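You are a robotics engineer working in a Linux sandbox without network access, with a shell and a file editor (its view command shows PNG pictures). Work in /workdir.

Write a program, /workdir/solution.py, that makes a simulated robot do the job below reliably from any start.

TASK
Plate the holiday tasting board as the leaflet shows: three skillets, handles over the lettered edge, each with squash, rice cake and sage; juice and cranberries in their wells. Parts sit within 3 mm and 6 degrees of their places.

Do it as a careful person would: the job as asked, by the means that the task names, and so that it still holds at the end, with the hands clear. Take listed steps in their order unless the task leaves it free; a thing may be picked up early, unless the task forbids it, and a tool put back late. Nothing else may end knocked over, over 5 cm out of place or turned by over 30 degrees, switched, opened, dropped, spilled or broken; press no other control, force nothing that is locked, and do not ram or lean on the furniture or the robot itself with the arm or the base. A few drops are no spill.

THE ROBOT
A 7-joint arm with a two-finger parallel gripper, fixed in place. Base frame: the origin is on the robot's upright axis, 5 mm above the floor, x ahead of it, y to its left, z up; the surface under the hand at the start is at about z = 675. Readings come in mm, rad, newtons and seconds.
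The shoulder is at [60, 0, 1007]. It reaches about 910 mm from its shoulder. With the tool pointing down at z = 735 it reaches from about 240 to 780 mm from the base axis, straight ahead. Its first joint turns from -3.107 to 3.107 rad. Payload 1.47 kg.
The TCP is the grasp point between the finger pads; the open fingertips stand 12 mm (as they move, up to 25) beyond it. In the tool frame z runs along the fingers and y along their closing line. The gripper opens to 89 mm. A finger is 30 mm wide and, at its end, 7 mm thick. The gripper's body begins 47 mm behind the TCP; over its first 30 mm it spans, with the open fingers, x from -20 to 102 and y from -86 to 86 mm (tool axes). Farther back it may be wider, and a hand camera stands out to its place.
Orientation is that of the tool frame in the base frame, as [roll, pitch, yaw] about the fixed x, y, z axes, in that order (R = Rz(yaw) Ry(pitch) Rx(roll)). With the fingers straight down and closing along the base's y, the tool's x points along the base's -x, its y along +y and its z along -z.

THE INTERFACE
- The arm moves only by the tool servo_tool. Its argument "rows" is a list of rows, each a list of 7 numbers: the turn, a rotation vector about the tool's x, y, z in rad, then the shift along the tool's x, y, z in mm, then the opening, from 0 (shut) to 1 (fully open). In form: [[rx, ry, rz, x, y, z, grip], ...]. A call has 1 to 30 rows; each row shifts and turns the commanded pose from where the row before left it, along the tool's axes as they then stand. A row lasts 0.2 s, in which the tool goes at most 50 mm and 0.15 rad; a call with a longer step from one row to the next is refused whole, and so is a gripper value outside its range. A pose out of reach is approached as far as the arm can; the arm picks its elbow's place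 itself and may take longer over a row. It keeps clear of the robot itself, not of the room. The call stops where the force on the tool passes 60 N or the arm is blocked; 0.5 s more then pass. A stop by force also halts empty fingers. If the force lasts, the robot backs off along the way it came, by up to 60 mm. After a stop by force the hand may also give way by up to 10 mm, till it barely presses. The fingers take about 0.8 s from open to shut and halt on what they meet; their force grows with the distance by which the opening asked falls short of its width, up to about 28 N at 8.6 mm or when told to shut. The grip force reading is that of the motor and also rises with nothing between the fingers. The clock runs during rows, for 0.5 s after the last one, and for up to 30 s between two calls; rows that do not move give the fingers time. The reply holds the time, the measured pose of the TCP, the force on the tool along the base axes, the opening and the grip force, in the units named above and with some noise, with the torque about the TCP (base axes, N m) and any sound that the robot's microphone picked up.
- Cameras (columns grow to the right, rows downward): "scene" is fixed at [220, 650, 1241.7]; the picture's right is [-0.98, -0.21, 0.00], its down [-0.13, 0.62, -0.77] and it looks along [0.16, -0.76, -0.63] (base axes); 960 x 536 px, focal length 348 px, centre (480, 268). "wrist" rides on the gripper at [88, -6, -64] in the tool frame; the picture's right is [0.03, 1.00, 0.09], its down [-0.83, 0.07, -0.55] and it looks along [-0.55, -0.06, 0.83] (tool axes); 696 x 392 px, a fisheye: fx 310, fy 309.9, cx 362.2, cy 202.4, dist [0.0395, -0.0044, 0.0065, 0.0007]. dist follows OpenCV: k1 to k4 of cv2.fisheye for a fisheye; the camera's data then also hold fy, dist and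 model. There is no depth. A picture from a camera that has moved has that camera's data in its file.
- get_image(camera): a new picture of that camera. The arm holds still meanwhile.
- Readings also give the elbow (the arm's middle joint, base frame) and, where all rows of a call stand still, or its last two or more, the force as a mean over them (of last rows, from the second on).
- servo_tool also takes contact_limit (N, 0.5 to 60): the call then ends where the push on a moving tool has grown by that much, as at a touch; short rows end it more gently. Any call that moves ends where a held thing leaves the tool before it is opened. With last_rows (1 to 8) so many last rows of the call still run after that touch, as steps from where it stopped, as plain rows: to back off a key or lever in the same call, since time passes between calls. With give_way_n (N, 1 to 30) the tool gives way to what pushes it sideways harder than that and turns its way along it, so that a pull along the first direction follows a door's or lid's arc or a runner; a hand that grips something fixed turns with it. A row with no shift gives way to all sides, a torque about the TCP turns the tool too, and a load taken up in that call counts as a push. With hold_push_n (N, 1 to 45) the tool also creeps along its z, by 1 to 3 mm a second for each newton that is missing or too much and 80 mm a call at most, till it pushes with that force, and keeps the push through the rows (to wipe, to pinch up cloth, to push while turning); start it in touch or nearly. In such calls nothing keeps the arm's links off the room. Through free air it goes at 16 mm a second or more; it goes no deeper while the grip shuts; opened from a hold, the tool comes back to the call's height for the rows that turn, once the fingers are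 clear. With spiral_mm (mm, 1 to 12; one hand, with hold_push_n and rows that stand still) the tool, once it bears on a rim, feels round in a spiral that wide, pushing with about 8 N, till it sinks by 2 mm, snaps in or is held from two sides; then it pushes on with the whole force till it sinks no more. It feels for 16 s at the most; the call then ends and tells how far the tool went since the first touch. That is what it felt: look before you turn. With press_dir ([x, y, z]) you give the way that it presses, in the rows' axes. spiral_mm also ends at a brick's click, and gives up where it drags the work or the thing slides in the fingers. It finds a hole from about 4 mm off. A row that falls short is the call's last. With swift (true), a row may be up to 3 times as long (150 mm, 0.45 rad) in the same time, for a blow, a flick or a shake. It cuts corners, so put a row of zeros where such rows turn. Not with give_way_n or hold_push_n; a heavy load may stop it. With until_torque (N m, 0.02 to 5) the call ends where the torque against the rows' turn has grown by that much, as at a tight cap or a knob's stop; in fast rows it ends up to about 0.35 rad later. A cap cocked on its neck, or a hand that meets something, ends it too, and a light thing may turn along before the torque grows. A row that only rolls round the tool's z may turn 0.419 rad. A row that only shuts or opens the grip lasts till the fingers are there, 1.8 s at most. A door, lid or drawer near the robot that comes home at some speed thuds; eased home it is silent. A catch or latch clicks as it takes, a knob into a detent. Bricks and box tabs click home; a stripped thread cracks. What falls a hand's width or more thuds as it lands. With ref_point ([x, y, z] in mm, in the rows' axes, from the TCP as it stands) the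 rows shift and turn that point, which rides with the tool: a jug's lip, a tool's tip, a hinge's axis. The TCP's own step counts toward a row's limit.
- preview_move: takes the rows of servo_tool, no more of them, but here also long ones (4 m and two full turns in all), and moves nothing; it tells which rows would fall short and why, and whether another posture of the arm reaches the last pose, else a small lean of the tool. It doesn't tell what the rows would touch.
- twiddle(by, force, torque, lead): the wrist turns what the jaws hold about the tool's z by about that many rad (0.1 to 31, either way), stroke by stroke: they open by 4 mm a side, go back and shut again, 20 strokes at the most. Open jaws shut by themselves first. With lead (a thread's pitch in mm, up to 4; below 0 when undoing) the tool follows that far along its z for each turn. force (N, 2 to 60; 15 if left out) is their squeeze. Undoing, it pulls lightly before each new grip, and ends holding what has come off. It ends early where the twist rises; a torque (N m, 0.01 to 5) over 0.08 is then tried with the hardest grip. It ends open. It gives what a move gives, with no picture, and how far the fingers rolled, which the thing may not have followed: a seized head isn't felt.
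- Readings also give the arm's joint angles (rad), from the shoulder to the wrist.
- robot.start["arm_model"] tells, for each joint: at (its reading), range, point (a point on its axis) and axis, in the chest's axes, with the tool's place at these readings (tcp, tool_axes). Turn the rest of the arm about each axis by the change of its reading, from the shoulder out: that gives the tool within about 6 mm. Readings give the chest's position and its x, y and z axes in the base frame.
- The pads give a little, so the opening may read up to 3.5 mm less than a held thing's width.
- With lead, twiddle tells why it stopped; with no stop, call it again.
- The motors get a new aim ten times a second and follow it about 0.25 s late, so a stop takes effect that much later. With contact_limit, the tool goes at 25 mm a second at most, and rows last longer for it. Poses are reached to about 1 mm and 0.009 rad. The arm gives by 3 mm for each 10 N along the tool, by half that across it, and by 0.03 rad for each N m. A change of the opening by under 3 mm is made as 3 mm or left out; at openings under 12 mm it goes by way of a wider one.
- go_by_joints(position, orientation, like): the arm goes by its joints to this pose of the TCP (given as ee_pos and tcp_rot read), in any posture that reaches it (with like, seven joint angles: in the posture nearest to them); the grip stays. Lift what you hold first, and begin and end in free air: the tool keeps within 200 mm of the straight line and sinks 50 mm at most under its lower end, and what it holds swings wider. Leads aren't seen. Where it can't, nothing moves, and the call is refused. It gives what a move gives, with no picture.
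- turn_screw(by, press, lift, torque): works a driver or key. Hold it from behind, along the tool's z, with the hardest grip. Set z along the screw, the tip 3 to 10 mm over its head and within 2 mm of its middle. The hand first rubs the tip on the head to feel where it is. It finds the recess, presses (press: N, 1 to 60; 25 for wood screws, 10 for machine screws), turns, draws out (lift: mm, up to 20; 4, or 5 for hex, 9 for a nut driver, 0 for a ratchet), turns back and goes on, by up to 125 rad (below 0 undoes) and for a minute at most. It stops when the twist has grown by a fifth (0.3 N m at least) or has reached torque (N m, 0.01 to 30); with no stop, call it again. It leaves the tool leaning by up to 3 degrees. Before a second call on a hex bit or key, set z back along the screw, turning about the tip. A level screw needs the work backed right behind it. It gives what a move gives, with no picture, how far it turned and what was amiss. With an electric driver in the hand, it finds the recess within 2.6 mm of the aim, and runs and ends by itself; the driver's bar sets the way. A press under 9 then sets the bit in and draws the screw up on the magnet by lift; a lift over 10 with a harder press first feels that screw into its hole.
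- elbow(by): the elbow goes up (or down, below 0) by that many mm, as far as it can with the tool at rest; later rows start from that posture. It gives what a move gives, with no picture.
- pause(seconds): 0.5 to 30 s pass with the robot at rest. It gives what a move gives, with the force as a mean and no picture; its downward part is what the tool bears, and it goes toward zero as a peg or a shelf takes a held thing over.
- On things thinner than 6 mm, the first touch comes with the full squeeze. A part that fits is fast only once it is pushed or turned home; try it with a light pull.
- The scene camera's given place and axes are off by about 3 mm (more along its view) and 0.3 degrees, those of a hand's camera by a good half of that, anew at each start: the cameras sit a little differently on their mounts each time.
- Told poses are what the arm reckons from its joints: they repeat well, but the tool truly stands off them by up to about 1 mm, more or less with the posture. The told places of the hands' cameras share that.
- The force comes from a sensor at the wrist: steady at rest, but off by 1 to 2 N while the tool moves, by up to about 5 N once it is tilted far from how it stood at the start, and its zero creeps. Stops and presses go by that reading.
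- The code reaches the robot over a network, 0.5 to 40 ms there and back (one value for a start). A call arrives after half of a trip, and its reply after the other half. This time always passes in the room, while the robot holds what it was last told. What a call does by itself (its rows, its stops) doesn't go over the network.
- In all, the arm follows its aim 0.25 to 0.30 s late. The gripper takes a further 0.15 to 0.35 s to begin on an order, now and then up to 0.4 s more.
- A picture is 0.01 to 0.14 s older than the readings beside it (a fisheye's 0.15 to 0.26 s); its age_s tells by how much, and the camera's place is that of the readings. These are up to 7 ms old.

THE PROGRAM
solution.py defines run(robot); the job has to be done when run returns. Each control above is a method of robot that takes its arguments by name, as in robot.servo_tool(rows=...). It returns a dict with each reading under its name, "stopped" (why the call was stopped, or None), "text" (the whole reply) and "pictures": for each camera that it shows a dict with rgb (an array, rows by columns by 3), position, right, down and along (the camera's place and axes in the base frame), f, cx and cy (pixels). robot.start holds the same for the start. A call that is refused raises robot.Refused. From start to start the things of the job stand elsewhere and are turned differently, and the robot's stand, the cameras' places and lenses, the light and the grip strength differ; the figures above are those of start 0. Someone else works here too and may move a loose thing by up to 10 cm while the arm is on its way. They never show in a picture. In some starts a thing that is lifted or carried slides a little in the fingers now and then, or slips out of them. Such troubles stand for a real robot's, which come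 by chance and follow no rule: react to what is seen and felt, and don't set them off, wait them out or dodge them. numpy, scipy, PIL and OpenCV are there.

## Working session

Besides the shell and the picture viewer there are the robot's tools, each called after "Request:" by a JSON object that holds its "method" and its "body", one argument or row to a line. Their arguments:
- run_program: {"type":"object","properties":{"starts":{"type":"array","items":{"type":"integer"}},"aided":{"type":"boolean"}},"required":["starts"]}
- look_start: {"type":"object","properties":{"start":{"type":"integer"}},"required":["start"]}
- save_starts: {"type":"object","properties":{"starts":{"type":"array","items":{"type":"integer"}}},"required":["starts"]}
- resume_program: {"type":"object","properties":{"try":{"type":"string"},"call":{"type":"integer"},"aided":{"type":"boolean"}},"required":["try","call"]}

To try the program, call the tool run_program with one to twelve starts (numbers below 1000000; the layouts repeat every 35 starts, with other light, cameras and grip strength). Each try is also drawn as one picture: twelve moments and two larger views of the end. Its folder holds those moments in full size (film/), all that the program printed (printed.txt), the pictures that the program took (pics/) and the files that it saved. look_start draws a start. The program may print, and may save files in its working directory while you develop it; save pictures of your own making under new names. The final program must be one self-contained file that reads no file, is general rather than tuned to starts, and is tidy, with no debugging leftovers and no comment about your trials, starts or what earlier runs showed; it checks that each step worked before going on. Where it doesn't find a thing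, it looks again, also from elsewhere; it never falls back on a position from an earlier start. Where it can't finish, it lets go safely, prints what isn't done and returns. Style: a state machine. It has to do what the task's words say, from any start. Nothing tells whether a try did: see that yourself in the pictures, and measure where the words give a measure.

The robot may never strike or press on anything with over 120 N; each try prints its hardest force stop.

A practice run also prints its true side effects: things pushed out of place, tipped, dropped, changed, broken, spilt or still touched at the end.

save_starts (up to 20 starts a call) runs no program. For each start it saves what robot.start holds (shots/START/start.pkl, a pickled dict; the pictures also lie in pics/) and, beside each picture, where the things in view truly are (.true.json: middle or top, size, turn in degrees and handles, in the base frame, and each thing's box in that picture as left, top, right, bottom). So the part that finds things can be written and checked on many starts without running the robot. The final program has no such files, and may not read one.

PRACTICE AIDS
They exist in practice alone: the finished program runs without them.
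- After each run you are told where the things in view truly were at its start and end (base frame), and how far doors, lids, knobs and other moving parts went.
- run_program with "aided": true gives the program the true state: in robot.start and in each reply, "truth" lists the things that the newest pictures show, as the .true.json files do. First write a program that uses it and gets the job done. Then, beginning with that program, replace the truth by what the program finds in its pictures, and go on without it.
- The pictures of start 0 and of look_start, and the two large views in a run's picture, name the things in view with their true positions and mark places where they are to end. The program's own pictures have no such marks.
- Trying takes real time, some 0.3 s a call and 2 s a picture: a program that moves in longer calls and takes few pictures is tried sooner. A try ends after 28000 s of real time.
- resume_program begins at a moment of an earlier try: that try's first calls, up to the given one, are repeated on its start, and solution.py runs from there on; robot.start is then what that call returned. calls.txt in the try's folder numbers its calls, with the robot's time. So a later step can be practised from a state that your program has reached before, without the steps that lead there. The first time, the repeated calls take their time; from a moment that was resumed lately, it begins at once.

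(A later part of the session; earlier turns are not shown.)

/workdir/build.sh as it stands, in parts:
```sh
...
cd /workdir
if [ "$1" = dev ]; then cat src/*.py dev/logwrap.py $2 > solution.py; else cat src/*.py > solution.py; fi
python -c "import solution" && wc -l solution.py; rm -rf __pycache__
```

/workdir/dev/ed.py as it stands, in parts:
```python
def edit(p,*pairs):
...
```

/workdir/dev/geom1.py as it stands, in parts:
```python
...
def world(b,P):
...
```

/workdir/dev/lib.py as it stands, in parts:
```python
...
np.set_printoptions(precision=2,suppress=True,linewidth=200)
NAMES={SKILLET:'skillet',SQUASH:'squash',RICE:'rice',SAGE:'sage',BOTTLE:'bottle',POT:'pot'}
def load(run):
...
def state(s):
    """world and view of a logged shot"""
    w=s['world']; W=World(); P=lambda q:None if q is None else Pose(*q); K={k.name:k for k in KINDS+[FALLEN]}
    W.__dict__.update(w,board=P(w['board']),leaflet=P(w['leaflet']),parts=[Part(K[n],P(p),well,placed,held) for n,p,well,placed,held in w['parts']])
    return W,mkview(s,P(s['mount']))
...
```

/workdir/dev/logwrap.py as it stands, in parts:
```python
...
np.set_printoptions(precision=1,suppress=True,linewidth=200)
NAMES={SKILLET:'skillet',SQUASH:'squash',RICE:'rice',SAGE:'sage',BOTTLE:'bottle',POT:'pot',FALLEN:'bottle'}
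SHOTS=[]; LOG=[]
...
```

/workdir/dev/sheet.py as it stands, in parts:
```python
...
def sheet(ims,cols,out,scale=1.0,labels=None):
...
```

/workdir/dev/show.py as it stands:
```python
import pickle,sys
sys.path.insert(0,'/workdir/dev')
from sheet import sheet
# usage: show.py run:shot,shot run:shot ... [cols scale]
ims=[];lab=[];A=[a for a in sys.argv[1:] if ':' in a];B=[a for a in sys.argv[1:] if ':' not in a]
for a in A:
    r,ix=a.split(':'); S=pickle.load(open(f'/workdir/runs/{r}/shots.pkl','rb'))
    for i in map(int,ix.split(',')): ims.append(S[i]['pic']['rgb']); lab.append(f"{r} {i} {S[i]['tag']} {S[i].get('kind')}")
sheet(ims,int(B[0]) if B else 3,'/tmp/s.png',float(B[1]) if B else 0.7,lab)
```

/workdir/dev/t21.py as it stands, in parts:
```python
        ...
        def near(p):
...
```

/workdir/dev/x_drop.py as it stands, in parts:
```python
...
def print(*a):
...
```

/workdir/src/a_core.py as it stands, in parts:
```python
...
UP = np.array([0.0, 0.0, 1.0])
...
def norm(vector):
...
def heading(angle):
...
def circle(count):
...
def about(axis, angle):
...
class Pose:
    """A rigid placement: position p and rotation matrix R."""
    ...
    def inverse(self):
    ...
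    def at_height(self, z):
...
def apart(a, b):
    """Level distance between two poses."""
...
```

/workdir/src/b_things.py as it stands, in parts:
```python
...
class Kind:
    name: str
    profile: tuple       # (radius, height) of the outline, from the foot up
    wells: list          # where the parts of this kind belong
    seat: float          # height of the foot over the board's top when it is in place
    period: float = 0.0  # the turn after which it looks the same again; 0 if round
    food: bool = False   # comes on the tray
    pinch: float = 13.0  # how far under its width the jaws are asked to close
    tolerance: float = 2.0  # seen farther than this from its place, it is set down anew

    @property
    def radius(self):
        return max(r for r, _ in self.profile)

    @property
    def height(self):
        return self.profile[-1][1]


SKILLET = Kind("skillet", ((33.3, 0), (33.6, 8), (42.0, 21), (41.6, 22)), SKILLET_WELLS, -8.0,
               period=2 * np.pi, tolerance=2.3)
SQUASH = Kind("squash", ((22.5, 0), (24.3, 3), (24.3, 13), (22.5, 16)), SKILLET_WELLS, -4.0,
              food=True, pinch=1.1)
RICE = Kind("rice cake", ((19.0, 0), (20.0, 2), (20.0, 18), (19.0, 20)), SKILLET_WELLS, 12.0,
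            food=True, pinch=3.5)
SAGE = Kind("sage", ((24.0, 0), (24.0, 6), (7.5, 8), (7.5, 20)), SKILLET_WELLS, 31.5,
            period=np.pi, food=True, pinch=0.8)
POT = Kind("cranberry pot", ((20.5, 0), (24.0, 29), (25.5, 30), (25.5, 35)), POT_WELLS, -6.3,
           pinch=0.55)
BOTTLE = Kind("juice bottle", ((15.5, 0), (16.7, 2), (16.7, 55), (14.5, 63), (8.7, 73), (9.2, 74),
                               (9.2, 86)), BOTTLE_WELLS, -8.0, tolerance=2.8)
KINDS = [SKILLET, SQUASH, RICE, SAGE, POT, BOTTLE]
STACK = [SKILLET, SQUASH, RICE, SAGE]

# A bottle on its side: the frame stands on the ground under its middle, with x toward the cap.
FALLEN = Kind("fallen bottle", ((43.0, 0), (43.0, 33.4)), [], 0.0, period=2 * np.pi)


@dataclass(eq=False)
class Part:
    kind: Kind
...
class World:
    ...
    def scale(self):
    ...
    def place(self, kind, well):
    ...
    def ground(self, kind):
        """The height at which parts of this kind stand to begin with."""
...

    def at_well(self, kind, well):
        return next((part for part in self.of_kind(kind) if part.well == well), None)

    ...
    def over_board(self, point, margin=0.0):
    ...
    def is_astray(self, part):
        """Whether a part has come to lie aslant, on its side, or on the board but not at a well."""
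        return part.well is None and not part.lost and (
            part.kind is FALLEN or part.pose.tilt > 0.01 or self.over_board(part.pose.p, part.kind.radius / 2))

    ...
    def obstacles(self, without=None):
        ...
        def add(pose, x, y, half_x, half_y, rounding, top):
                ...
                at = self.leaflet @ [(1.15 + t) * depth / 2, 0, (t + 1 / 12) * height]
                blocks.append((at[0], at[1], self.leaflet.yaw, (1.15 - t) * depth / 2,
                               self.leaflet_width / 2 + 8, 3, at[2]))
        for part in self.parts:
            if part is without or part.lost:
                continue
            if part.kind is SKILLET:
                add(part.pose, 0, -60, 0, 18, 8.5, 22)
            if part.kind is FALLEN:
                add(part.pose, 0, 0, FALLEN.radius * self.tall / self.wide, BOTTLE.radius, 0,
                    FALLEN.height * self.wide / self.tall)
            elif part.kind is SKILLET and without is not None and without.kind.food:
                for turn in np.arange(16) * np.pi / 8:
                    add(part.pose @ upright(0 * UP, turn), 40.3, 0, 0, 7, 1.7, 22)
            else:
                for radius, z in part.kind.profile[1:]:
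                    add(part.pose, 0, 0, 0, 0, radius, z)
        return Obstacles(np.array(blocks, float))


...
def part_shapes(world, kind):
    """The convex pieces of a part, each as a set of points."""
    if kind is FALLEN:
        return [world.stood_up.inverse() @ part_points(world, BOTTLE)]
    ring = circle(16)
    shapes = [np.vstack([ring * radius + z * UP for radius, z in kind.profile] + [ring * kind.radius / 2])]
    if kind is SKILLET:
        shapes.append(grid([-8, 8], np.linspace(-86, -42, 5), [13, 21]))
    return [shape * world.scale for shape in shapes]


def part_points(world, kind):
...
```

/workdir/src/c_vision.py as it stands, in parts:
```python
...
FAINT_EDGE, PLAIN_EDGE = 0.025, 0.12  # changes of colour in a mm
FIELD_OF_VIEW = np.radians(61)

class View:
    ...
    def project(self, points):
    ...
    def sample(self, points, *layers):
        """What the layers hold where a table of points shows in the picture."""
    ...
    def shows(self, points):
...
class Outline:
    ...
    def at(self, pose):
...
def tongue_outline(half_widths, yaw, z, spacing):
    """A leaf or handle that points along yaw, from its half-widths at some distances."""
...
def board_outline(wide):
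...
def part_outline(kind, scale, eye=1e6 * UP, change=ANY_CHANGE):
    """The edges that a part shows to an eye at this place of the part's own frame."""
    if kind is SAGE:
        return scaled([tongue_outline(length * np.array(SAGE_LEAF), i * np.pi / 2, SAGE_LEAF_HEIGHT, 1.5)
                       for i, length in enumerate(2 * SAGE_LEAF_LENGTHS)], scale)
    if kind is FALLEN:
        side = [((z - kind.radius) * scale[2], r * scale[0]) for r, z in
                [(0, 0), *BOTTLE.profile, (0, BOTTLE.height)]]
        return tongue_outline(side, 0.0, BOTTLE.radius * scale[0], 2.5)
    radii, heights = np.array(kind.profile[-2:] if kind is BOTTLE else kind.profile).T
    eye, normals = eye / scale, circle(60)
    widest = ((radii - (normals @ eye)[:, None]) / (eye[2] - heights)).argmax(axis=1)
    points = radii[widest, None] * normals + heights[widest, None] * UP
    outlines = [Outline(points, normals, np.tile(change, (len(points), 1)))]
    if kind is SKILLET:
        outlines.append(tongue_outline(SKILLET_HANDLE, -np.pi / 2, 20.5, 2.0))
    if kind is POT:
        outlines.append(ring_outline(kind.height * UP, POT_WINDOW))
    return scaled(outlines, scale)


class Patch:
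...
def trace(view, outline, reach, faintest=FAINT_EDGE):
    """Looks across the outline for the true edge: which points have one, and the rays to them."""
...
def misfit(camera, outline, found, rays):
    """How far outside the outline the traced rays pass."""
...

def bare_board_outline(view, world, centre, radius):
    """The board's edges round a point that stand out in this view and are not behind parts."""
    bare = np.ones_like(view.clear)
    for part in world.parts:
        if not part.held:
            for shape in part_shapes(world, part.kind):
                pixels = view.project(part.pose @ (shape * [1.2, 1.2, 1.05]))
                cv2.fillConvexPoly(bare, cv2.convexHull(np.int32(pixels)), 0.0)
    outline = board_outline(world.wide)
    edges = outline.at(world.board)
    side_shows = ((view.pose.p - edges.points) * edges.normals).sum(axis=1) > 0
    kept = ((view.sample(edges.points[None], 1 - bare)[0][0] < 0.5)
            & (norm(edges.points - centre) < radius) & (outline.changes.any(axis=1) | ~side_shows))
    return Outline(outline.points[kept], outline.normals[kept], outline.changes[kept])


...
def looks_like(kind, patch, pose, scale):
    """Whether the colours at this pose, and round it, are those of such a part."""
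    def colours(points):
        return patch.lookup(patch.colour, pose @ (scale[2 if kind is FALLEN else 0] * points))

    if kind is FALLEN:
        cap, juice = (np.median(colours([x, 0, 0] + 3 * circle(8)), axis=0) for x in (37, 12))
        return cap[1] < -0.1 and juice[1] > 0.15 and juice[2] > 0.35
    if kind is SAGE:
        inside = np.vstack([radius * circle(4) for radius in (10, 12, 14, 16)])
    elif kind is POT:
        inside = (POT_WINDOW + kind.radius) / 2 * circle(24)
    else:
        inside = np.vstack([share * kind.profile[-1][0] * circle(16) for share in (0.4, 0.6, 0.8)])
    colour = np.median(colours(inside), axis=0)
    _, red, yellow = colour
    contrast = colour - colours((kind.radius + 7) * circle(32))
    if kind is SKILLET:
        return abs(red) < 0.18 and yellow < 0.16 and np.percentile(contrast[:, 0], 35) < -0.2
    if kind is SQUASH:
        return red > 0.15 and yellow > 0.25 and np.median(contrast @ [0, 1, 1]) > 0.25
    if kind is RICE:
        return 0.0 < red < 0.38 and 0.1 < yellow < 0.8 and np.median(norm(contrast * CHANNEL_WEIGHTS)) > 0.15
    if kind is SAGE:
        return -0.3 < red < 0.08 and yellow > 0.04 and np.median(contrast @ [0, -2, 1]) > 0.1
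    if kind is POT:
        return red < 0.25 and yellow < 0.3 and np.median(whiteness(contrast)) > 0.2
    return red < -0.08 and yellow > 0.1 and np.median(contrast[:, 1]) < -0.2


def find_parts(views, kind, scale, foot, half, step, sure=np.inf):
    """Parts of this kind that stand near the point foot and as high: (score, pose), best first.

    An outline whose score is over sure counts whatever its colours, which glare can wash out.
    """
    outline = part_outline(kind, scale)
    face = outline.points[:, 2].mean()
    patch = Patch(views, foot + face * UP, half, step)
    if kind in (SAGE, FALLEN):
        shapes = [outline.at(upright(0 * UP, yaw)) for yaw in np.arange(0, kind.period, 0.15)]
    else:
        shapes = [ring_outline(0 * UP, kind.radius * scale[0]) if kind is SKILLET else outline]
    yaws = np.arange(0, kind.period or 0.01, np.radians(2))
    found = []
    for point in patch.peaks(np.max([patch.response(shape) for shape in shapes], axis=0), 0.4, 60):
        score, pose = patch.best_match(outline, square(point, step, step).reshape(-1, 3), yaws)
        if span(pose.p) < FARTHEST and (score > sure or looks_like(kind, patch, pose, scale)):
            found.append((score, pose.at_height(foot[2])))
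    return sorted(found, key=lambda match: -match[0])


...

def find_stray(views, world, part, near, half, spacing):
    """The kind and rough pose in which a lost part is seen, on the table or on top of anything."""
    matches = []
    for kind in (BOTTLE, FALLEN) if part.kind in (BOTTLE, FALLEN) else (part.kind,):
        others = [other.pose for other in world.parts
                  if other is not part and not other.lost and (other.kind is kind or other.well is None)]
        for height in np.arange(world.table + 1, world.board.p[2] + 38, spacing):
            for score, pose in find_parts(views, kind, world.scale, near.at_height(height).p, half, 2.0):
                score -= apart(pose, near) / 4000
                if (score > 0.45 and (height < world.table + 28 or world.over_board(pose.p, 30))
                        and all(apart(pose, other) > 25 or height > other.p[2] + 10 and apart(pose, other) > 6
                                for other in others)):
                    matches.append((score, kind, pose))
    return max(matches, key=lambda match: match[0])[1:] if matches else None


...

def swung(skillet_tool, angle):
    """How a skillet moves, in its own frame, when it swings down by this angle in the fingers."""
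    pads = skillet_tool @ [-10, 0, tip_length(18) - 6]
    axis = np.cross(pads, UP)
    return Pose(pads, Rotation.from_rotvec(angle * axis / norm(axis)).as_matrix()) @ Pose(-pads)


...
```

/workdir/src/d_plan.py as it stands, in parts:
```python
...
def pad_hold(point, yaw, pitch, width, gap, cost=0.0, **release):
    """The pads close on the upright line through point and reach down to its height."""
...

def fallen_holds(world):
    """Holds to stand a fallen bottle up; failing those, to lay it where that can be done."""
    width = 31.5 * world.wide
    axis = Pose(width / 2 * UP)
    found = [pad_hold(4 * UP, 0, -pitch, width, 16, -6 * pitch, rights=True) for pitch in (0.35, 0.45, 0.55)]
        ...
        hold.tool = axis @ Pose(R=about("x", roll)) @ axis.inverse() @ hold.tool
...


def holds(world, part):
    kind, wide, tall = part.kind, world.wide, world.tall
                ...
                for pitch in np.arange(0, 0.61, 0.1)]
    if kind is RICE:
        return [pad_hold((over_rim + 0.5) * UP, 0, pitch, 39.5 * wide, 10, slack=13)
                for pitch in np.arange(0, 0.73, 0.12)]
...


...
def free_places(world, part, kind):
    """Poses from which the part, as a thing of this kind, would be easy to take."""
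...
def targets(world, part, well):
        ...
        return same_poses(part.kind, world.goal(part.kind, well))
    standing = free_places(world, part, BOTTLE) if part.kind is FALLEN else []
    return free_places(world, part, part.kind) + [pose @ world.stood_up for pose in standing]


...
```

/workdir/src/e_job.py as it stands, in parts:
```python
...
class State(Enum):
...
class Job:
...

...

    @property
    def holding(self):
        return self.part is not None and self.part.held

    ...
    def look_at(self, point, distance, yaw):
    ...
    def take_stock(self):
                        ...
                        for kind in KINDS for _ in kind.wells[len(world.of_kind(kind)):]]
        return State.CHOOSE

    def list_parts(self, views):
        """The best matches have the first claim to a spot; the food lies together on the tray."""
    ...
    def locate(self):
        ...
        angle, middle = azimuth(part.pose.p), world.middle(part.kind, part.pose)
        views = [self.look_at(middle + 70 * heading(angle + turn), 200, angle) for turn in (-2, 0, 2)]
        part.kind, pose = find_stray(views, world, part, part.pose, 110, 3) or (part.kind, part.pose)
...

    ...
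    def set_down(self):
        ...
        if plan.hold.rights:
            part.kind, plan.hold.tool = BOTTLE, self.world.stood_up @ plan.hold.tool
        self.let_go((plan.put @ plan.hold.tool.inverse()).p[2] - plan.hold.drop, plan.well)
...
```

View /tmp/s.png

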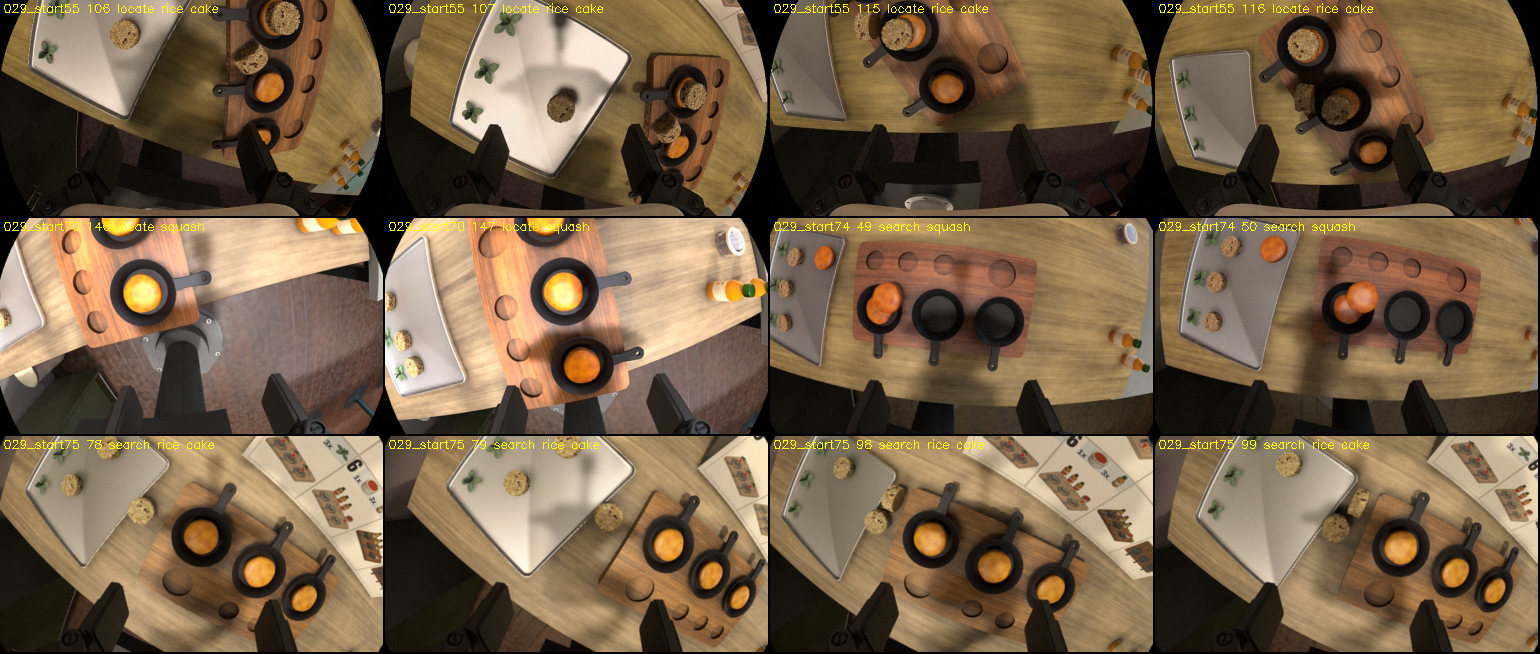

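```bash
cd /workdir/dev; python - <<'E'
from ed import edit
edit('src/b_things.py',
("""    tolerance: float = 2.0  # seen farther than this from its place, it is set down anew
""","""    tolerance: float = 2.0  # seen farther than this from its place, it is set down anew
    standing: "Kind" = None  # for a thing that lies on its side: what it is once it stands
"""),
(("# A bottle on its side:","@dataclass(eq=False)\nclass Part"),'''

def on_its_side(kind):
    """The frame then stands on the ground under the thing's middle, with x toward its top."""
    return Kind(f"fallen {kind.name}", ((kind.height / 2, 0), (kind.height / 2, 2 * kind.radius)), [], 0.0,
                period=2 * np.pi, food=kind.food, pinch=kind.pinch, standing=kind)


FALLEN = {kind: on_its_side(kind) for kind in (RICE, BOTTLE)}


'''),
("STACK = [SKILLET, SQUASH, RICE, SAGE]\n\n\n\n","STACK = [SKILLET, SQUASH, RICE, SAGE]\n\n\n"),
(("    @property\n    def stood_up","    def at_well"),'''    def supports(self, kind, point):
        """The heights at which a part of this kind can stand level at this point."""
        if not self.over_board(point):
            return {self.table, self.ground(kind)}
        for well in range(len(kind.wells)):
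            if apart(self.place(kind, well), Pose(point)) < (20 if kind.food else 4):
                top = next((k for k in STACK if not self.at_well(k, well)), kind) if kind.food else kind
                return {self.place(top, well).p[2]}
        return {self.board.p[2]}

    def stood_up(self, fallen):
        """Where the frame of a fallen thing goes, in the frame that it has once it stands."""
        return Pose([fallen.height / 2 * self.wide, 0, fallen.radius * self.tall], about("y", -np.pi / 2))

'''),
("        return part.well is None and not part.lost and (\n            part.kind is FALLEN or","        return part.well is None and not part.lost and bool(\n            part.kind.standing or"),
(("            if part.kind is FALLEN:\n                add","            elif part.kind is SKILLET and without"),'''            if part.kind.standing:
                add(part.pose, 0, 0, part.kind.radius * self.tall / self.wide, part.kind.height / 2, 0,
                    part.kind.height * self.wide / self.tall)
'''),
("""    if kind is FALLEN:
        return [world.stood_up.inverse() @ part_points(world, BOTTLE)]""","""    if kind.standing:
        return [world.stood_up(kind).inverse() @ part_points(world, kind.standing)]"""),
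)
edit('src/c_vision.py',
(("    if kind is FALLEN:\n        side =","    radii, heights ="),'''    if kind.standing:
        side = [((z - kind.radius) * scale[2], r * scale[0])
                for r, z in [(0, 0), *kind.standing.profile, (0, kind.standing.height)]]
        return tongue_outline(side, 0.0, kind.height / 2 * scale[0], 2.5)
'''),
("scale[2 if kind is FALLEN else 0]","scale[2 if kind.standing else 0]"),
("    if kind is FALLEN:\n        cap, juice","    if kind.standing is BOTTLE:\n        cap, juice"),
("    contrast = colour - colours((kind.radius + 7) * circle(32))\n","    contrast = colour - colours(((kind.standing or kind).radius + 7) * circle(32))\n"),
("    if kind is RICE:\n        return 0.0","    if RICE in (kind, kind.standing):\n        return 0.0"),
("    if kind in (SAGE, FALLEN):","    if kind is SAGE or kind.standing:"),
(("def find_stray(","def swung("),'''def known_edges(view, world, without):
    """Marks the pixels on the outlines of the parts whose places are known."""
    marks = np.zeros_like(view.clear)
    for part in world.parts:
        if part is not without and not part.lost:
            outline = part_outline(part.kind, world.scale, part.pose.inverse() @ view.pose.p)
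            radius = round(2.5 * view.focal[0] / norm(part.pose.p - view.pose.p))
            for pixel in np.rint(view.project(part.pose @ outline.points)).astype(int):
                cv2.circle(marks, pixel, max(radius, 2), 1.0, -1)
    return marks


def find_stray(views, world, part, near, half, spacing):
    """The kind and rough pose in which a lost part is seen, on the table or on top of anything."""
    def mistaken(kind, pose):
        points = pose @ part_outline(kind, world.scale).points
        return any(view.sample(points[None], marks)[0].mean() > 0.6 and view.shows(points).any()
                   for view, marks in zip(views, known))

    known = [known_edges(view, world, part) for view in views]
    standing = part.kind.standing or part.kind
    matches = []
    for kind in {standing, FALLEN.get(standing, standing)}:
        for height in np.arange(world.table + 1, world.board.p[2] + 38, spacing):
            for score, pose in find_parts(views, kind, world.scale, near.at_height(height).p, half, 2.0):
                rise = height - min(world.supports(kind, pose.p))
                score -= apart(pose, near) / 4000 + max(0.0, rise) / 250
                if score > 0.4 and -spacing < rise < 35 and not mistaken(kind, pose):
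                    matches.append((score, kind, pose))
    return max(matches, key=lambda match: match[0])[1:] if matches else None


def measure_stray(views, world, kind, pose):
    """The exact pose of a part from several close views: level, unless it plainly lies otherwise."""
    middle = Pose(part_outline(kind, world.scale).points.mean(axis=0))

    def fit(start, lean, free):
        def moved(x):
            return start @ middle @ Pose(x[:3], Rotation.from_rotvec(x[3:6] / 25).as_matrix()) @ middle.inverse()

        def misfits(x):
            return np.concatenate([misfit(view.pose, outline.at(moved(x * free)), *traced) - x[6]
                                   for view, outline, traced in zip(views, outlines, traces)])

        x = np.r_[0 * UP, 25 * lean, 0]
        for reach in (5.0, 3.5, 2.5, 2.5):
            outlines = [part_outline(kind, world.scale, moved(x).inverse() @ view.pose.p) for view in views]
            traces = [trace(view, outline.at(moved(x)), reach) for view, outline in zip(views, outlines)]
            x = free * least_squares(lambda x: np.r_[misfits(x), 0.1 * x, x[6]], x, loss="soft_l1").x
        return np.exp(-misfits(x) ** 2 / 2).sum(), moved(x)

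    level = [fit(pose.at_height(z), 0 * UP, [1, 1, 0, 0, 0, 1, 1]) for z in world.supports(kind, pose.p)]
    aslant = [] if kind.standing or kind is BOTTLE else [fit(pose, lean, 1) for lean in [0 * UP, *0.35 * circle(4)]]
    global DBG; DBG=[(round(s),round(q.p[2],1),round(np.degrees(q.tilt))) for s,q in level+sorted(aslant,key=lambda f:-f[0])[:2]]
    return max([(1.1 * score, found) for score, found in level] + aslant, key=lambda option: option[0])[1]


'''))
edit('src/d_plan.py',
(("def fallen_holds(","def holds(world"),'''def fallen_holds(world, kind):
    """Holds to stand a fallen thing up; failing those, to lay it where that can be done."""
    width, pitches = (39.5, (0.7, 0.8, 0.9)) if kind.standing is RICE else (31.5, (0.35, 0.45, 0.55))
    width *= world.wide
    axis, depth = Pose(width / 2 * UP), width / 2 - 12
    found = [pad_hold(depth * UP, 0, -pitch, width, 16, -6 * pitch, rights=True) for pitch in pitches]
    for yaw, pitch, roll in product((0, np.pi), (0.0, 0.3, 0.6, 0.9), (0.0, -0.33, 0.33)):
        hold = pad_hold((depth + 15 * abs(roll)) * UP, yaw, pitch, width, 9, 12 + 8 * abs(roll), slack=7)
        hold.tool = axis @ Pose(R=about("x", roll)) @ axis.inverse() @ hold.tool
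        found.append(hold)
    return found


'''),
("    if kind is FALLEN:\n        return fallen_holds(world)","    if kind.standing:\n        return fallen_holds(world, kind)"),
("""    standing = free_places(world, part, BOTTLE) if part.kind is FALLEN else []
    return free_places(world, part, part.kind) + [pose @ world.stood_up for pose in standing]""",
"""    standing = free_places(world, part, part.kind.standing) if part.kind.standing else []
    return free_places(world, part, part.kind) + [pose @ world.stood_up(part.kind) for pose in standing]"""))
edit('src/e_job.py',
(("        views = [self.look_at(middle + 70","        return State.CHOOSE\n\n    def find_board"),'''        views = [self.look_at(middle + 85 * heading(angle + turn), 220, angle) for turn in (-1.6, 0, 1.6)]
        part.kind, pose = find_stray(views, world, part, part.pose, 110, 3) or (part.kind, part.pose)
        part.pose = measure_stray(views, world, part.kind, pose)
'''),
("part.kind, plan.hold.tool = BOTTLE, self.world.stood_up @ plan.hold.tool","part.kind, plan.hold.tool = part.kind.standing, self.world.stood_up(part.kind) @ plan.hold.tool"))
edit('dev/lib.py',("KINDS+[FALLEN]","KINDS+list(FALLEN.values())}; K={**K,'fallen bottle':FALLEN[BOTTLE]"),("POT:'pot'}","POT:'pot',FALLEN[BOTTLE]:'bottle',FALLEN[RICE]:'rice'}"))
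edit('dev/logwrap.py',("FALLEN:'bottle'}","FALLEN[BOTTLE]:'bottle',FALLEN[RICE]:'rice'}"))
E
cat > t30.py <<'E'
"""replay of searches"""
from lib import *
import os
def cmp(W,part,kind,pose,T):
    m=pose@(W.scale*[0,-21.8 if kind is SKILLET else 0,kind.height/2])
    L=[t for t in T if NAMES[kind] in t['name']]
    known=[W.middle(q.kind,q.pose) for q in W.parts if q is not part and NAMES[q.kind]==NAMES[kind]]
    L=[t for t in L if all(norm(np.array(t['centre'])-k)>8 for k in known)] or L
    t=min(L,key=lambda t:norm(t['centre']-m)); return t['centre']-m,t['tilt']
for pat in sys.argv[1:]:
  for d in sorted(glob.glob(f'/workdir/runs/{pat}*')):
    run=os.path.basename(d); S=load(run)
    for i,s in enumerate(S):
        if s['tag'] in('search','locate') and S[i-1]['tag']!=s['tag'] and S[i+1]['tag']==s['tag']:
            n=2 if s['tag']=='search' else 3
            W,_=state(s); V=[state(x)[1] for x in S[i:i+n]]; p=W.parts[s['part']]; t0=time.time()
            if p.kind is POT: continue
            r=find_stray(V,W,p,p.pose,*((280,7) if n==2 else (110,3)))
            if r is None: print(run,i,s['tag'],p.kind.name,'NONE',*cmp(W,p,p.kind,p.pose,S[i+1]['truth'])); continue
            k,q=r
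            if n==3: q=measure_stray(V,W,k,q)
            e,tilt=cmp(W,p,k,q,S[i+1]['truth'])
            bad=norm(e)>(9 if n==2 else 3.5) or (tilt>70)!=bool(k.standing) or n==3 and not k.standing and abs(tilt-np.degrees(q.tilt))>7
            if bad or n==3 and 5<tilt<70: print(run,i,s['tag'],k.name,e,tilt,round(np.degrees(q.tilt)),'BAD'*int(bad),sys.modules['lib'].DBG if n==3 else '','%.1fs'%(time.time()-t0),flush=True)
E
(python t30.py 026 > /tmp/a.txt 2>&1 &); python t30.py 029 2>&1 | sed 's/np.float64//g'; cat /tmp/a.txt
```

```text
029_start55 21 search skillet [-72.65   8.52  -2.47] 23 0 BAD  0.7s
029_start55 23 locate skillet [-72.06   9.28   5.53] 23 0 BAD [(136, (693.4), 0), (141, (694.4), 3), (136, (696.7), 5)] 0.9s
029_start55 60 locate squash [ 2.42 -0.71  9.23] 23 0 BAD [(160, (696.8), 0), (158, (693.4), 0), (157, (706.8), 21), (155, (706.7), 20)] 0.9s
029_start55 76 locate squash [-71.43  20.26  -5.48] 0 16 BAD [(51, (727.5), 0), (58, (721.8), 16), (58, (723.7), 20)] 0.8s
029_start55 91 search rice cake [ -4.89 -93.3   -6.47] 14 0 BAD  6.8s
029_start55 93 locate rice cake [  60.47 -113.58    5.22] 14 0 BAD [(172, (696.8), 0), (167, (693.4), 0), (170, (696.7), 2), (166, (697.1), 5)] 3.5s
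029_start55 104 search rice cake [  38.93 -153.23   30.53] 90 0 BAD  6.2s
029_start55 106 locate rice cake [  38.53 -150.62   28.22] 90 0 BAD [(171, (696.8), 0), (164, (693.4), 0), (172, (697.7), 2), (169, (699.0), 15)] 3.5s
029_start55 219 search juice bottle [ -68.87 -206.16  -28.55] 91 0 BAD  5.9s
029_start59 95 search juice bottle [ 68.58 -31.13 -40.36] 91 0 BAD  6.2s
029_start59 97 locate fallen juice bottle [ 2.4   2.72 -1.85] 91 0 BAD [(180, (829.5), 0)] 2.8s
029_start59 113 search juice bottle [ 54.29 -22.04  -1.36] 0 0 BAD  6.0s
029_start70 106 locate squash NONE [ 0.41 -0.62  2.58] 0
029_start70 117 search squash NONE [ 459.    153.   -332.16] 0
029_start70 144 search squash [102.33   5.43 -10.42] 0 0 BAD  0.4s
029_start70 146 locate squash [200.31  13.42 -16.1 ] 0 0 BAD [(166, (708.9), 0), (174, (699.2), 2), (165, (697.7), 6)] 0.9s
029_start70 185 search juice bottle [ 39.57 160.15 -43.12] 91 0 BAD  6.5s
029_start70 187 locate juice bottle [ 39.58 164.14 -28.12] 91 0 BAD [(178, (674.3), 0)] 2.7s
029_start70 219 search fallen juice bottle [ 0.32 -0.15 -9.29] 91 0 BAD  6.2s
029_start70 225 search juice bottle [  97.07 -237.89  -50.12] 91 0 BAD  7.2s
029_start70 227 locate juice bottle [  99.1  -249.84  -42.4 ] 91 0 BAD [(169, (688.5), 0)] 2.6s
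029_start72 62 locate squash [1.36 1.97 6.12] 10 0 BAD [(164, (704.2), 0), (152, (701.0), 0), (166, (710.2), 5), (166, (710.5), 4)] 0.9s
029_start72 71 search rice cake [-43.22  -6.75   3.37] 0 0 BAD  7.8s
029_start72 73 locate rice cake [-43.22  -6.74   4.37] 0 0 BAD [(162, (704.2), 0), (167, (701.0), 0), (156, (705.5), 6), (155, (705.5), 7)] 3.1s
029_start72 158 search juice bottle [-27.06 132.37 -24.45] 92 0 BAD  6.5s
029_start74 49 search squash [ -41.88 -160.37   18.79] 4 0 BAD  0.4s
029_start74 51 locate squash [ -43.71 -168.31   30.58] 4 0 BAD [(174, (736.7), 0), (163, (733.4), 0), (169, (739.8), 4), (169, (739.8), 4)] 1.0s
029_start74 64 search squash [-32.67 -63.05  -1.21] 18 0 BAD  0.4s
029_start74 66 locate squash [1.52 1.05 6.43] 18 0 BAD [(152, (754.8), 0), (157, (762.5), 17), (156, (762.6), 18)] 0.9s
029_start74 73 search squash [-13.65 106.92 -43.21] 0 0 BAD  0.4s
029_start74 75 locate squash [-11.65  94.93 -33.21] 0 0 BAD [(169, (766.4), 0), (168, (753.6), 3), (165, (753.9), 9)] 0.9s
029_start74 136 locate juice bottle [106.27 -95.69 -39.77] 91 0 BAD [(174, (747.0), 0)] 2.2s
029_start75 78 search rice cake [  7.46 215.4  -36.25] 18 0 BAD  6.1s
029_start75 80 locate fallen rice cake [ 21.09 283.29 -28.58] 18 0 BAD [(70, (822.5), 0)] 3.2s
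029_start75 98 search rice cake [ 47.62  86.27 -24.25] 90 0 BAD  6.8s
029_start75 100 locate fallen rice cake [-1.16 -6.07  0.71] 90 0 BAD [(54, (801.9), 0), (57, (798.2), 0)] 4.0s
026_start49 104 search juice bottle [ 25.5  149.05 -32.  ] 92 0 BAD  6.5s
026_start49 112 search juice bottle [-73.99  39.37 -25.  ] 92 0 BAD  6.8s
026_start50 89 search sage NONE [11.04 14.34 19.11] 71
026_start50 130 search juice bottle [  95.96 -261.42  -62.84] 92 0 BAD  5.3s
026_start51 38 search skillet [ 33.76 -25.03  -1.1 ] 0 0 BAD  0.6s
026_start51 143 search juice bottle [ 80.17 -28.66 -31.78] 92 0 BAD  6.5s
026_start51 146 search juice bottle [ 76.17 -28.66 -45.78] 92 0 BAD  6.7s
026_start51 149 search juice bottle [ 76.17 -28.66 -45.78] 92 0 BAD  6.9s
026_start51 152 search juice bottle [ 76.17 -28.66 -45.78] 92 0 BAD  6.3s
026_start51 155 search juice bottle [ 76.17 -28.66 -45.78] 92 0 BAD  6.5s
026_start51 158 search juice bottle [ 76.17 -28.66 -45.78] 92 0 BAD  6.7s
026_start51 161 search juice bottle [ 84.17 -96.66 -38.78] 92 0 BAD  6.9s
026_start55 50 search squash [-51.48  34.69  -0.65] 17 0 BAD  0.4s
026_start56 90 search juice bottle [164.71  18.53 -42.07] 91 0 BAD  7.1s
026_start57 53 search rice cake [28.21 58.84 10.26] 15 0 BAD  7.2s
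026_start59 49 search squash [-67.9   87.69  -2.86] 20 0 BAD  0.4s
```

```bash
cd /workdir/dev; python - <<'E'
from lib import *
S=load('029_start74'); s=S[51]; W,v=state(s); p=W.parts[s['part']]
m=known_edges(v,W,p); print(m.dtype,m.sum())
im=s['pic']['rgb'].copy(); im[m>0]=im[m>0]//2+np.uint8([0,0,120]); 
V=[state(x)[1] for x in S[51:54]]; k,q=find_stray(V,W,p,p.pose,110,3); print(q.p,[ (x.kind.name,x.pose.p) for x in W.parts if apart(x.pose,q)<30])
pts=q@part_outline(k,W.scale).points
print([w.sample(pts[None],known_edges(w,W,p))[0].mean() for w in V])
for x,y in v.project(pts).astype(int): im[y,x]=[255,0,0]
sheet([im],1,'/tmp/s.png',1.3,[''])
E
```

```text
float32 11205.0
[537.88 321.37 749.45] [('squash', array([535.88, 313.37, 748.45])), ('squash', array([535.79, 320.52, 736.65]))]
[np.float32(0.26328126), np.float32(0.44641927), np.float32(0.26030272)]
```

```bash
cd /workdir/dev; python - <<'E'
from lib import *
import lib
S=load('029_start55'); s=S[60]; W,v=state(s); p=W.parts[s['part']]
V=[state(x)[1] for x in S[60:63]]; k,q=find_stray(V,W,p,p.pose,110,3); print(q.p,[w.pose.p-q.p for w in V])
r=measure_stray(V,W,k,q); print(r.p,lib.DBG)
ims=[]
for w,x in zip(V,S[60:63]):
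    im=cv2.resize(x['pic']['rgb'],None,fx=4,fy=4); px=w.project(r@part_outline(k,W.scale,r.inverse()@w.pose.p).points)*4+1.5
    for a in px.astype(int): cv2.circle(im,a,1,(0,0,255),-1)
    c=px.mean(0).astype(int); ims.append(np.pad(im,((250,250),(250,250),(0,0)))[c[1]:c[1]+500,c[0]:c[0]+500])
sheet(ims,3,'/tmp/s.png',0.8,['']*3)
E
```

```text
[393.59 152.71 700.44] [array([ 41.31, -54.21, 202.58]), array([ 68.71,  28.59, 207.62]), array([-12.39,  60.79, 202.97])]
[393.58 152.71 696.75] [(160, np.float64(696.8), 0), (158, np.float64(693.4), 0), (157, np.float64(706.8), 21), (155, np.float64(706.7), 20)]
```

View /tmp/s.png

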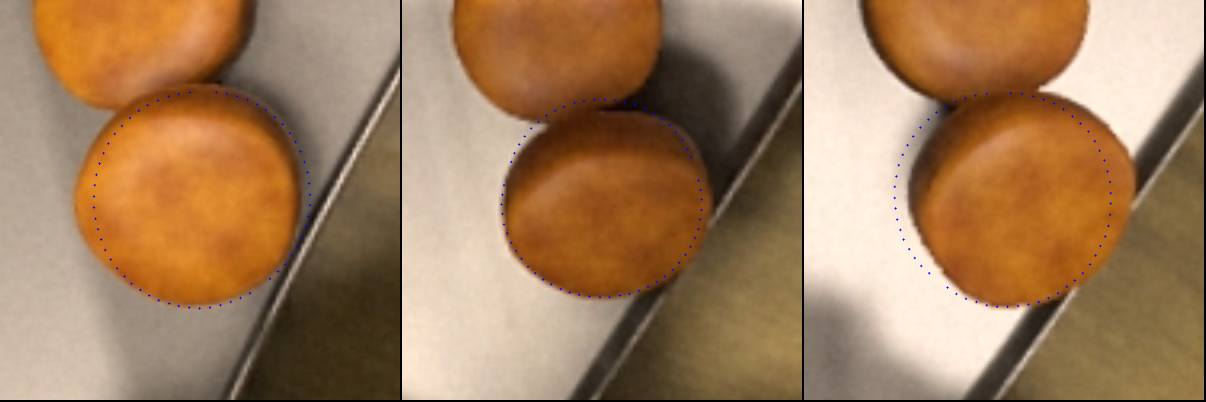

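```bash
cd /workdir/dev; python - <<'E'
from ed import edit
edit('src/c_vision.py',
(("def known_edges(","def measure_stray("),'''def find_stray(views, world, part, near, half, spacing):
    """The kind and rough pose in which a lost part is seen, on the table or on top of anything."""
    standing = part.kind.standing or part.kind
    others = [other for other in world.parts if other is not part and not other.lost
              and (other.kind is not SKILLET or standing is SKILLET)
              and (standing is not SAGE or other.kind is SAGE)]
    covers = [covered(view, world, others, 1.0) for view in views]

    def is_another(kind, pose):
        points = pose @ (part_outline(kind, world.scale).points * [0.7, 0.7, 1])
        shown = [(view, cover) for view, cover in zip(views, covers) if view.shows(points).mean() > 0.5]
        if kind is RICE and shown and world.over_board(pose.p):
            if all(apart(pose, other.pose) > 25 for other in others if other.kind is RICE):
                view = shown[0][0]
                return np.std(np.diff(view.sample(points[None], view.colour)[0][0, :, 0])) < ROUGH
        return not shown or any(view.sample(points[None], cover)[0].mean() > 0.7 for view, cover in shown)

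    levels = [(standing, height) for height in np.arange(world.table + 1, world.board.p[2] + 38, spacing)]
    if standing in FALLEN:
        levels += [(FALLEN[standing], height) for height in (world.ground(standing), world.board.p[2])]
    matches = []
    for kind, height in levels:
        for score, pose in find_parts(views, kind, world.scale, near.at_height(height).p, half, 2.0):
            rise = height - min(world.supports(kind, pose.p))
            score -= apart(pose, near) / 4000 + max(0.0, rise) / 250
            if score > 0.4 and -spacing < rise < 35 and not is_another(kind, pose):
                matches.append((score, kind, pose))
    return max(matches, key=lambda match: match[0])[1:] if matches else None


'''),
("traces = [trace(view, outline.at(moved(x)), reach) for view, outline in zip(views, outlines)]","traces = [trace(view, outline.at(moved(x)), reach, PLAIN_EDGE / 2)\n                      for view, outline in zip(views, outlines)]"),
(("def bare_board_outline(","    outline = board_outline(world.wide)\n    edges"),'''def covered(view, world, parts, growth):
    """Marks the pixels that these parts cover."""
    marks = np.zeros_like(view.clear)
    for part in parts:
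        for shape in part_shapes(world, part.kind):
            pixels = view.project(part.pose @ (shape * growth))
            cv2.fillConvexPoly(marks, cv2.convexHull(np.int32(pixels)), 1.0)
    return marks


def bare_board_outline(view, world, centre, radius):
    """The board's edges round a point that stand out in this view and are not behind parts."""
    cover = covered(view, world, [part for part in world.parts if not (part.held or part.lost)], [1.2, 1.2, 1.05])
'''),("1 - bare)[0][0]","cover)[0][0]"),
("FIELD_OF_VIEW =","ROUGH = 0.02  # a rice cake's face changes by more from one mm to the next, a squash's by less\nFIELD_OF_VIEW ="))
E
cat > t31.py <<'E'
from lib import *
import os
R={SQUASH:[],RICE:[]}
for d in sorted(glob.glob('/workdir/runs/02[569]*')):
    S=load(os.path.basename(d))
    for s in S:
        if s['tag'] in('search','find_board','locate','check'):
            W,v=state(s)
            for p in W.parts:
                if p.kind in R and p.placed and not W.at_well(STACK[STACK.index(p.kind)+1],p.well):
                    pts=p.pose@(part_outline(RICE,W.scale).points*[.7,.7,1])
                    if v.shows(pts).all():
                        c=v.sample(pts[None],v.colour)[0][0]; R[p.kind].append((np.std(np.diff(c[:,0])),np.median(np.abs(np.diff(c[:,0]))),*np.median(c,0)[1:],norm(v.pose.p-p.pose.p)))
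for k in R:
    A=np.array(R[k])
    for lo,hi in((0,260),(260,450)):
        B=A[(A[:,4]>lo)&(A[:,4]<hi)]; print(k.name,lo,len(B)); print(np.percentile(B[:,:4]*[100,100,1,1],[1,5,50,95,99],axis=0).T)
E
python t31.py
```

```text
squash 0 137
[[ 1.57  1.86  2.76  7.73 15.58]
 [ 1.09  1.3   1.99  4.08  7.28]
 [ 0.11  0.24  0.45  0.62  0.64]
 [ 0.41  0.49  0.85  1.52  1.73]]
squash 260 217
[[ 1.34  1.64  2.48  7.02 11.19]
 [ 0.89  1.15  1.76  3.27  5.04]
 [ 0.06  0.14  0.44  0.62  0.65]
 [ 0.42  0.53  0.95  1.47  1.81]]
rice cake 0 67
[[ 5.96  6.66 10.42 14.75 16.48]
 [ 3.39  3.84  6.48  9.14 10.67]
 [ 0.04  0.05  0.21  0.31  0.32]
 [ 0.23  0.25  0.4   0.54  0.56]]
rice cake 260 156
[[ 2.86  3.37  6.97 11.26 11.99]
 [ 1.8   2.29  3.88  6.7   7.52]
 [ 0.03  0.04  0.21  0.28  0.3 ]
 [ 0.23  0.25  0.41  0.51  0.54]]
```

```bash
cd /workdir/dev; grep -n "ROUGH" ../src/*.py; cat >> t31.py <<'E'
print()
for k in R:
    A=np.array(R[k]); A=A[A[:,4]<450]; print(k.name,np.percentile(A[:,1]/A[:,3]*100,[0,1,3,10,50,90,97,99,100]))
E
python t31.py | tail -2
```

```text
../src/c_vision.py:8:ROUGH = 0.02  # a rice cake's face changes by more from one mm to the next, a squash's by less
../src/c_vision.py:487:                return np.std(np.diff(view.sample(points[None], view.colour)[0][0, :, 0])) < ROUGH
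squash [ 0.79  0.96  1.08  1.32  1.97  3.33  7.81 13.51 22.24]
rice cake [ 4.09  5.49  6.99  7.83 11.7  18.27 24.34 28.39 30.49]
```

```bash
cd /workdir/dev; python - <<'E'
from ed import edit
edit('src/c_vision.py',
(("def find_stray(","    levels = [(standing"),'''def is_grainy(view, points):
    """Tells a rice cake's face from a squash's, which is smoother and yellower."""
    light, _, yellow = view.sample(points[None], view.colour)[0][0].T
    return np.median(np.abs(np.diff(light))) > 0.05 * np.median(yellow)


def find_stray(views, world, part, near, half, spacing):
    """The kind and rough pose in which a lost part is seen, on the table or on top of anything."""
    standing = part.kind.standing or part.kind
    beneath = STACK[:STACK.index(standing)] if standing.food else []
    others = [other for other in world.parts if not (other is part or other.lost or other.kind in beneath)]
    covers = [covered(view, world, others, 1.0) for view in views]

    def is_another(kind, pose):
        points = pose @ (part_outline(kind, world.scale).points * [0.7, 0.7, 1])
        shown = [(view, cover) for view, cover in zip(views, covers) if view.shows(points).mean() > 0.5]
        return (any(view.sample(points[None], cover)[0].mean() > 0.7 for view, cover in shown)
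                or standing is RICE and not any(is_grainy(view, points) for view, _ in shown))

'''),
(("ROUGH = 0.02","FIELD_OF_VIEW ="),""))
E
(python t30.py 026 > /tmp/a.txt 2>&1 &); python t30.py 029 2>&1 | sed 's/np.float64//g'; cat /tmp/a.txt
```

```text
029_start55 23 locate skillet [-0.57 -0.08  1.15] 23 24  [(153, (693.4), 0), (275, (704.5), 24), (217, (696.7), 17)] 1.0s
029_start55 60 locate squash [ 2.41 -0.71  9.23] 23 0 BAD [(152, (696.8), 0), (145, (693.4), 0), (157, (706.8), 21), (155, (706.7), 20)] 0.9s
029_start55 93 locate rice cake [ 0.85 -0.08  0.39] 14 14  [(104, (696.8), 0), (102, (693.4), 0), (139, (701.9), 14), (109, (695.5), 3)] 1.1s
029_start55 106 locate rice cake NONE [  36.93 -143.23   16.53] 90
029_start59 97 locate fallen juice bottle [ 2.52  2.75 -1.85] 91 0 BAD [(161, (829.5), 0)] 0.5s
029_start70 106 locate squash NONE [ 0.41 -0.62  2.58] 0
029_start70 117 search squash NONE [ 459.    153.   -332.16] 0
029_start70 144 search squash [ 88.33   1.43 -38.42] 0 0 BAD  0.4s
029_start70 146 locate squash [196.32  13.5  -16.1 ] 0 0 BAD [(150, (708.9), 0), (99, (722.9), 2), (94, (721.6), 3)] 0.8s
029_start70 185 search juice bottle NONE [ 17.57  22.15 -28.12] 91
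029_start70 187 locate juice bottle NONE [ 39.57 156.15 -50.12] 91
029_start70 219 search fallen juice bottle [  0.32   5.85 -23.73] 91 0 BAD  1.6s
029_start70 225 search fallen juice bottle NONE [ 1.07  0.11 -1.29] 91
029_start70 227 locate juice bottle NONE [  95.07 -227.89  -57.12] 91
029_start72 62 locate squash [1.36 1.97 6.12] 10 0 BAD [(162, (704.2), 0), (141, (701.0), 0), (166, (710.2), 5), (165, (710.8), 13)] 0.9s
029_start72 73 locate rice cake [0.8  1.29 4.37] 0 0 BAD [(174, (704.2), 0), (176, (701.0), 0), (167, (704.9), 7), (164, (705.0), 11)] 1.1s
029_start72 158 search fallen juice bottle [  0.94  -1.63 -19.3 ] 92 0 BAD  1.8s
029_start72 160 locate fallen juice bottle NONE [ 0.94 -1.63 -6.09] 92
029_start74 51 locate squash [ -37.64 -256.7    30.58] 4 0 BAD [(72, (736.7), 0), (62, (733.4), 0), (78, (739.3), 17), (65, (743.4), 16)] 1.0s
029_start74 64 search squash [ -24.67 -315.05    5.79] 18 0 BAD  0.4s
029_start74 66 locate squash [1.42 1.   6.43] 18 0 BAD [(152, (754.8), 0), (157, (762.5), 17), (157, (762.6), 17)] 0.9s
029_start74 73 search squash [ -3.65  18.92 -22.21] 0 0 BAD  0.4s
029_start74 75 locate squash [-13.64  96.92 -33.21] 0 0 BAD [(166, (766.4), 0), (166, (773.4), 0), (140, (769.8), 10)] 1.0s
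029_start74 136 locate juice bottle NONE [ 94.26 -95.71 -55.18] 91
029_start75 80 locate rice cake [ 13.55 217.41 -45.3 ] 18 1 BAD [(106, (835.7), 0), (133, (850.3), 1), (117, (853.4), 29)] 1.2s
029_start75 100 locate fallen rice cake [-0.31 -6.1   0.71] 90 0 BAD [(49, (801.9), 0), (51, (798.2), 0)] 0.7s
026_start50 89 search sage NONE [11.04 14.34 19.11] 71
026_start50 130 search fallen juice bottle [  1.96  -5.42 -16.23] 92 0 BAD  1.5s
026_start51 38 search skillet [ 33.76 -25.03  -1.1 ] 0 0 BAD  0.6s
026_start55 50 search squash [ 0.52 -1.31 13.35] 17 0 BAD  0.4s
```

```bash
cd /workdir/dev; sed -n '/TAKE_STOCK/,/CHOOSE/p' ../runs/029_start70/log.txt | cut -c1-100 | head -30; for r in ../runs/02[3-9]*; do echo -n "$(basename $r):$(grep -c measure_tall $r/log.txt 2>/dev/null) "; done; python show.py 029_start70:3,4,5,6,7,106,185,225 029_start72:160 3 0.7
```

```text
TAKE_STOCK call 70 shot 20 
    measure_tall 87.71
    find_leaflet [746.4 152.  674.3] 6.68 416.00
    measure_tall 86.86
    find_leaflet [746.  155.9 674.5] 6.68 416.00
    measure_tall 87.72
    find_leaflet [746.4 152.  674.3] 6.68 416.00
    squash [529.6 252.3 677.6] [ 2.4 -0.3  0.4]  tilt 0
    squash [633.6 236.3 677.6] [ 3.4 -0.3  0.4]  tilt 0
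    skillet [ 447.6 -175.7  674.3] [ 0.9 -2.7 -0.3] 0 tilt 0
    juice bottle [ 489.6 -287.7  674.3] [ 0.4 -0.3  0.7]  tilt 0
    skillet [ 579.6 -181.7  674.3] [ 0.6 -2.7 -0.3] 0 tilt 0
    skillet [ 753.6 -199.7  674.3] [ 0.9 -1.1 -0.3] 0 tilt 0
    juice bottle [ 491.6 -359.7  674.3] [ 0.4 -2.3  0.7]  tilt 0
    cranberry pot [ 575.6 -337.7  674.3] -
    juice bottle [ 763.6 -277.7  674.3] [ 2.4 -2.3  0.7]  tilt 0
    rice cake [497.6 308.3 677.6] [ 2.4 -1.3  0.4]  tilt 0
    rice cake [441.6 294.3 677.6] [ 2.4 -1.3  0.4]  tilt 0
    rice cake [583.6 336.3 677.6] [ 2.4 -1.3  0.4]  tilt 0
    sage [511.6 384.3 677.6] [ 2.4 -0.3  0.2] 0 tilt 0
    sage [427.6 372.3 677.6] [ 1.4 -0.3  0.2] -2 tilt 0
    sage [597.6 396.3 677.6] [ 1.4 -0.3  0.2] 0 tilt 0
    squash [  60.    0. 1007.] [ 371.  231. -329.]  tilt 0
CHOOSE call 196 shot 61 
023_start13:1 023_start17:1 023_start18:1 023_start4:1 023_start9:1 024_start13:1 024_start17:1 024_start18:1 024_start39:1 024_start4:1 024_start48:1 024_start52:1 024_start53:1 025_start35:1 025_start36:1 025_start37:1 025_start38:1 025_start40:1 025_start41:1 025_start42:1 025_start43:1 025_start44:1 025_start45:1 025_start46:1 025_start47:1 026_start49:1 026_start50:1 026_start51:1 026_start54:2 026_start55:1 026_start56:1 026_start57:1 026_start58:1 026_start59:1 027_start51: 028_start59: 029_start54:1 029_start55:1 029_start59:1 029_start70:3 029_start72:1 029_start73:1 029_start74:1 029_start75:1 
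```

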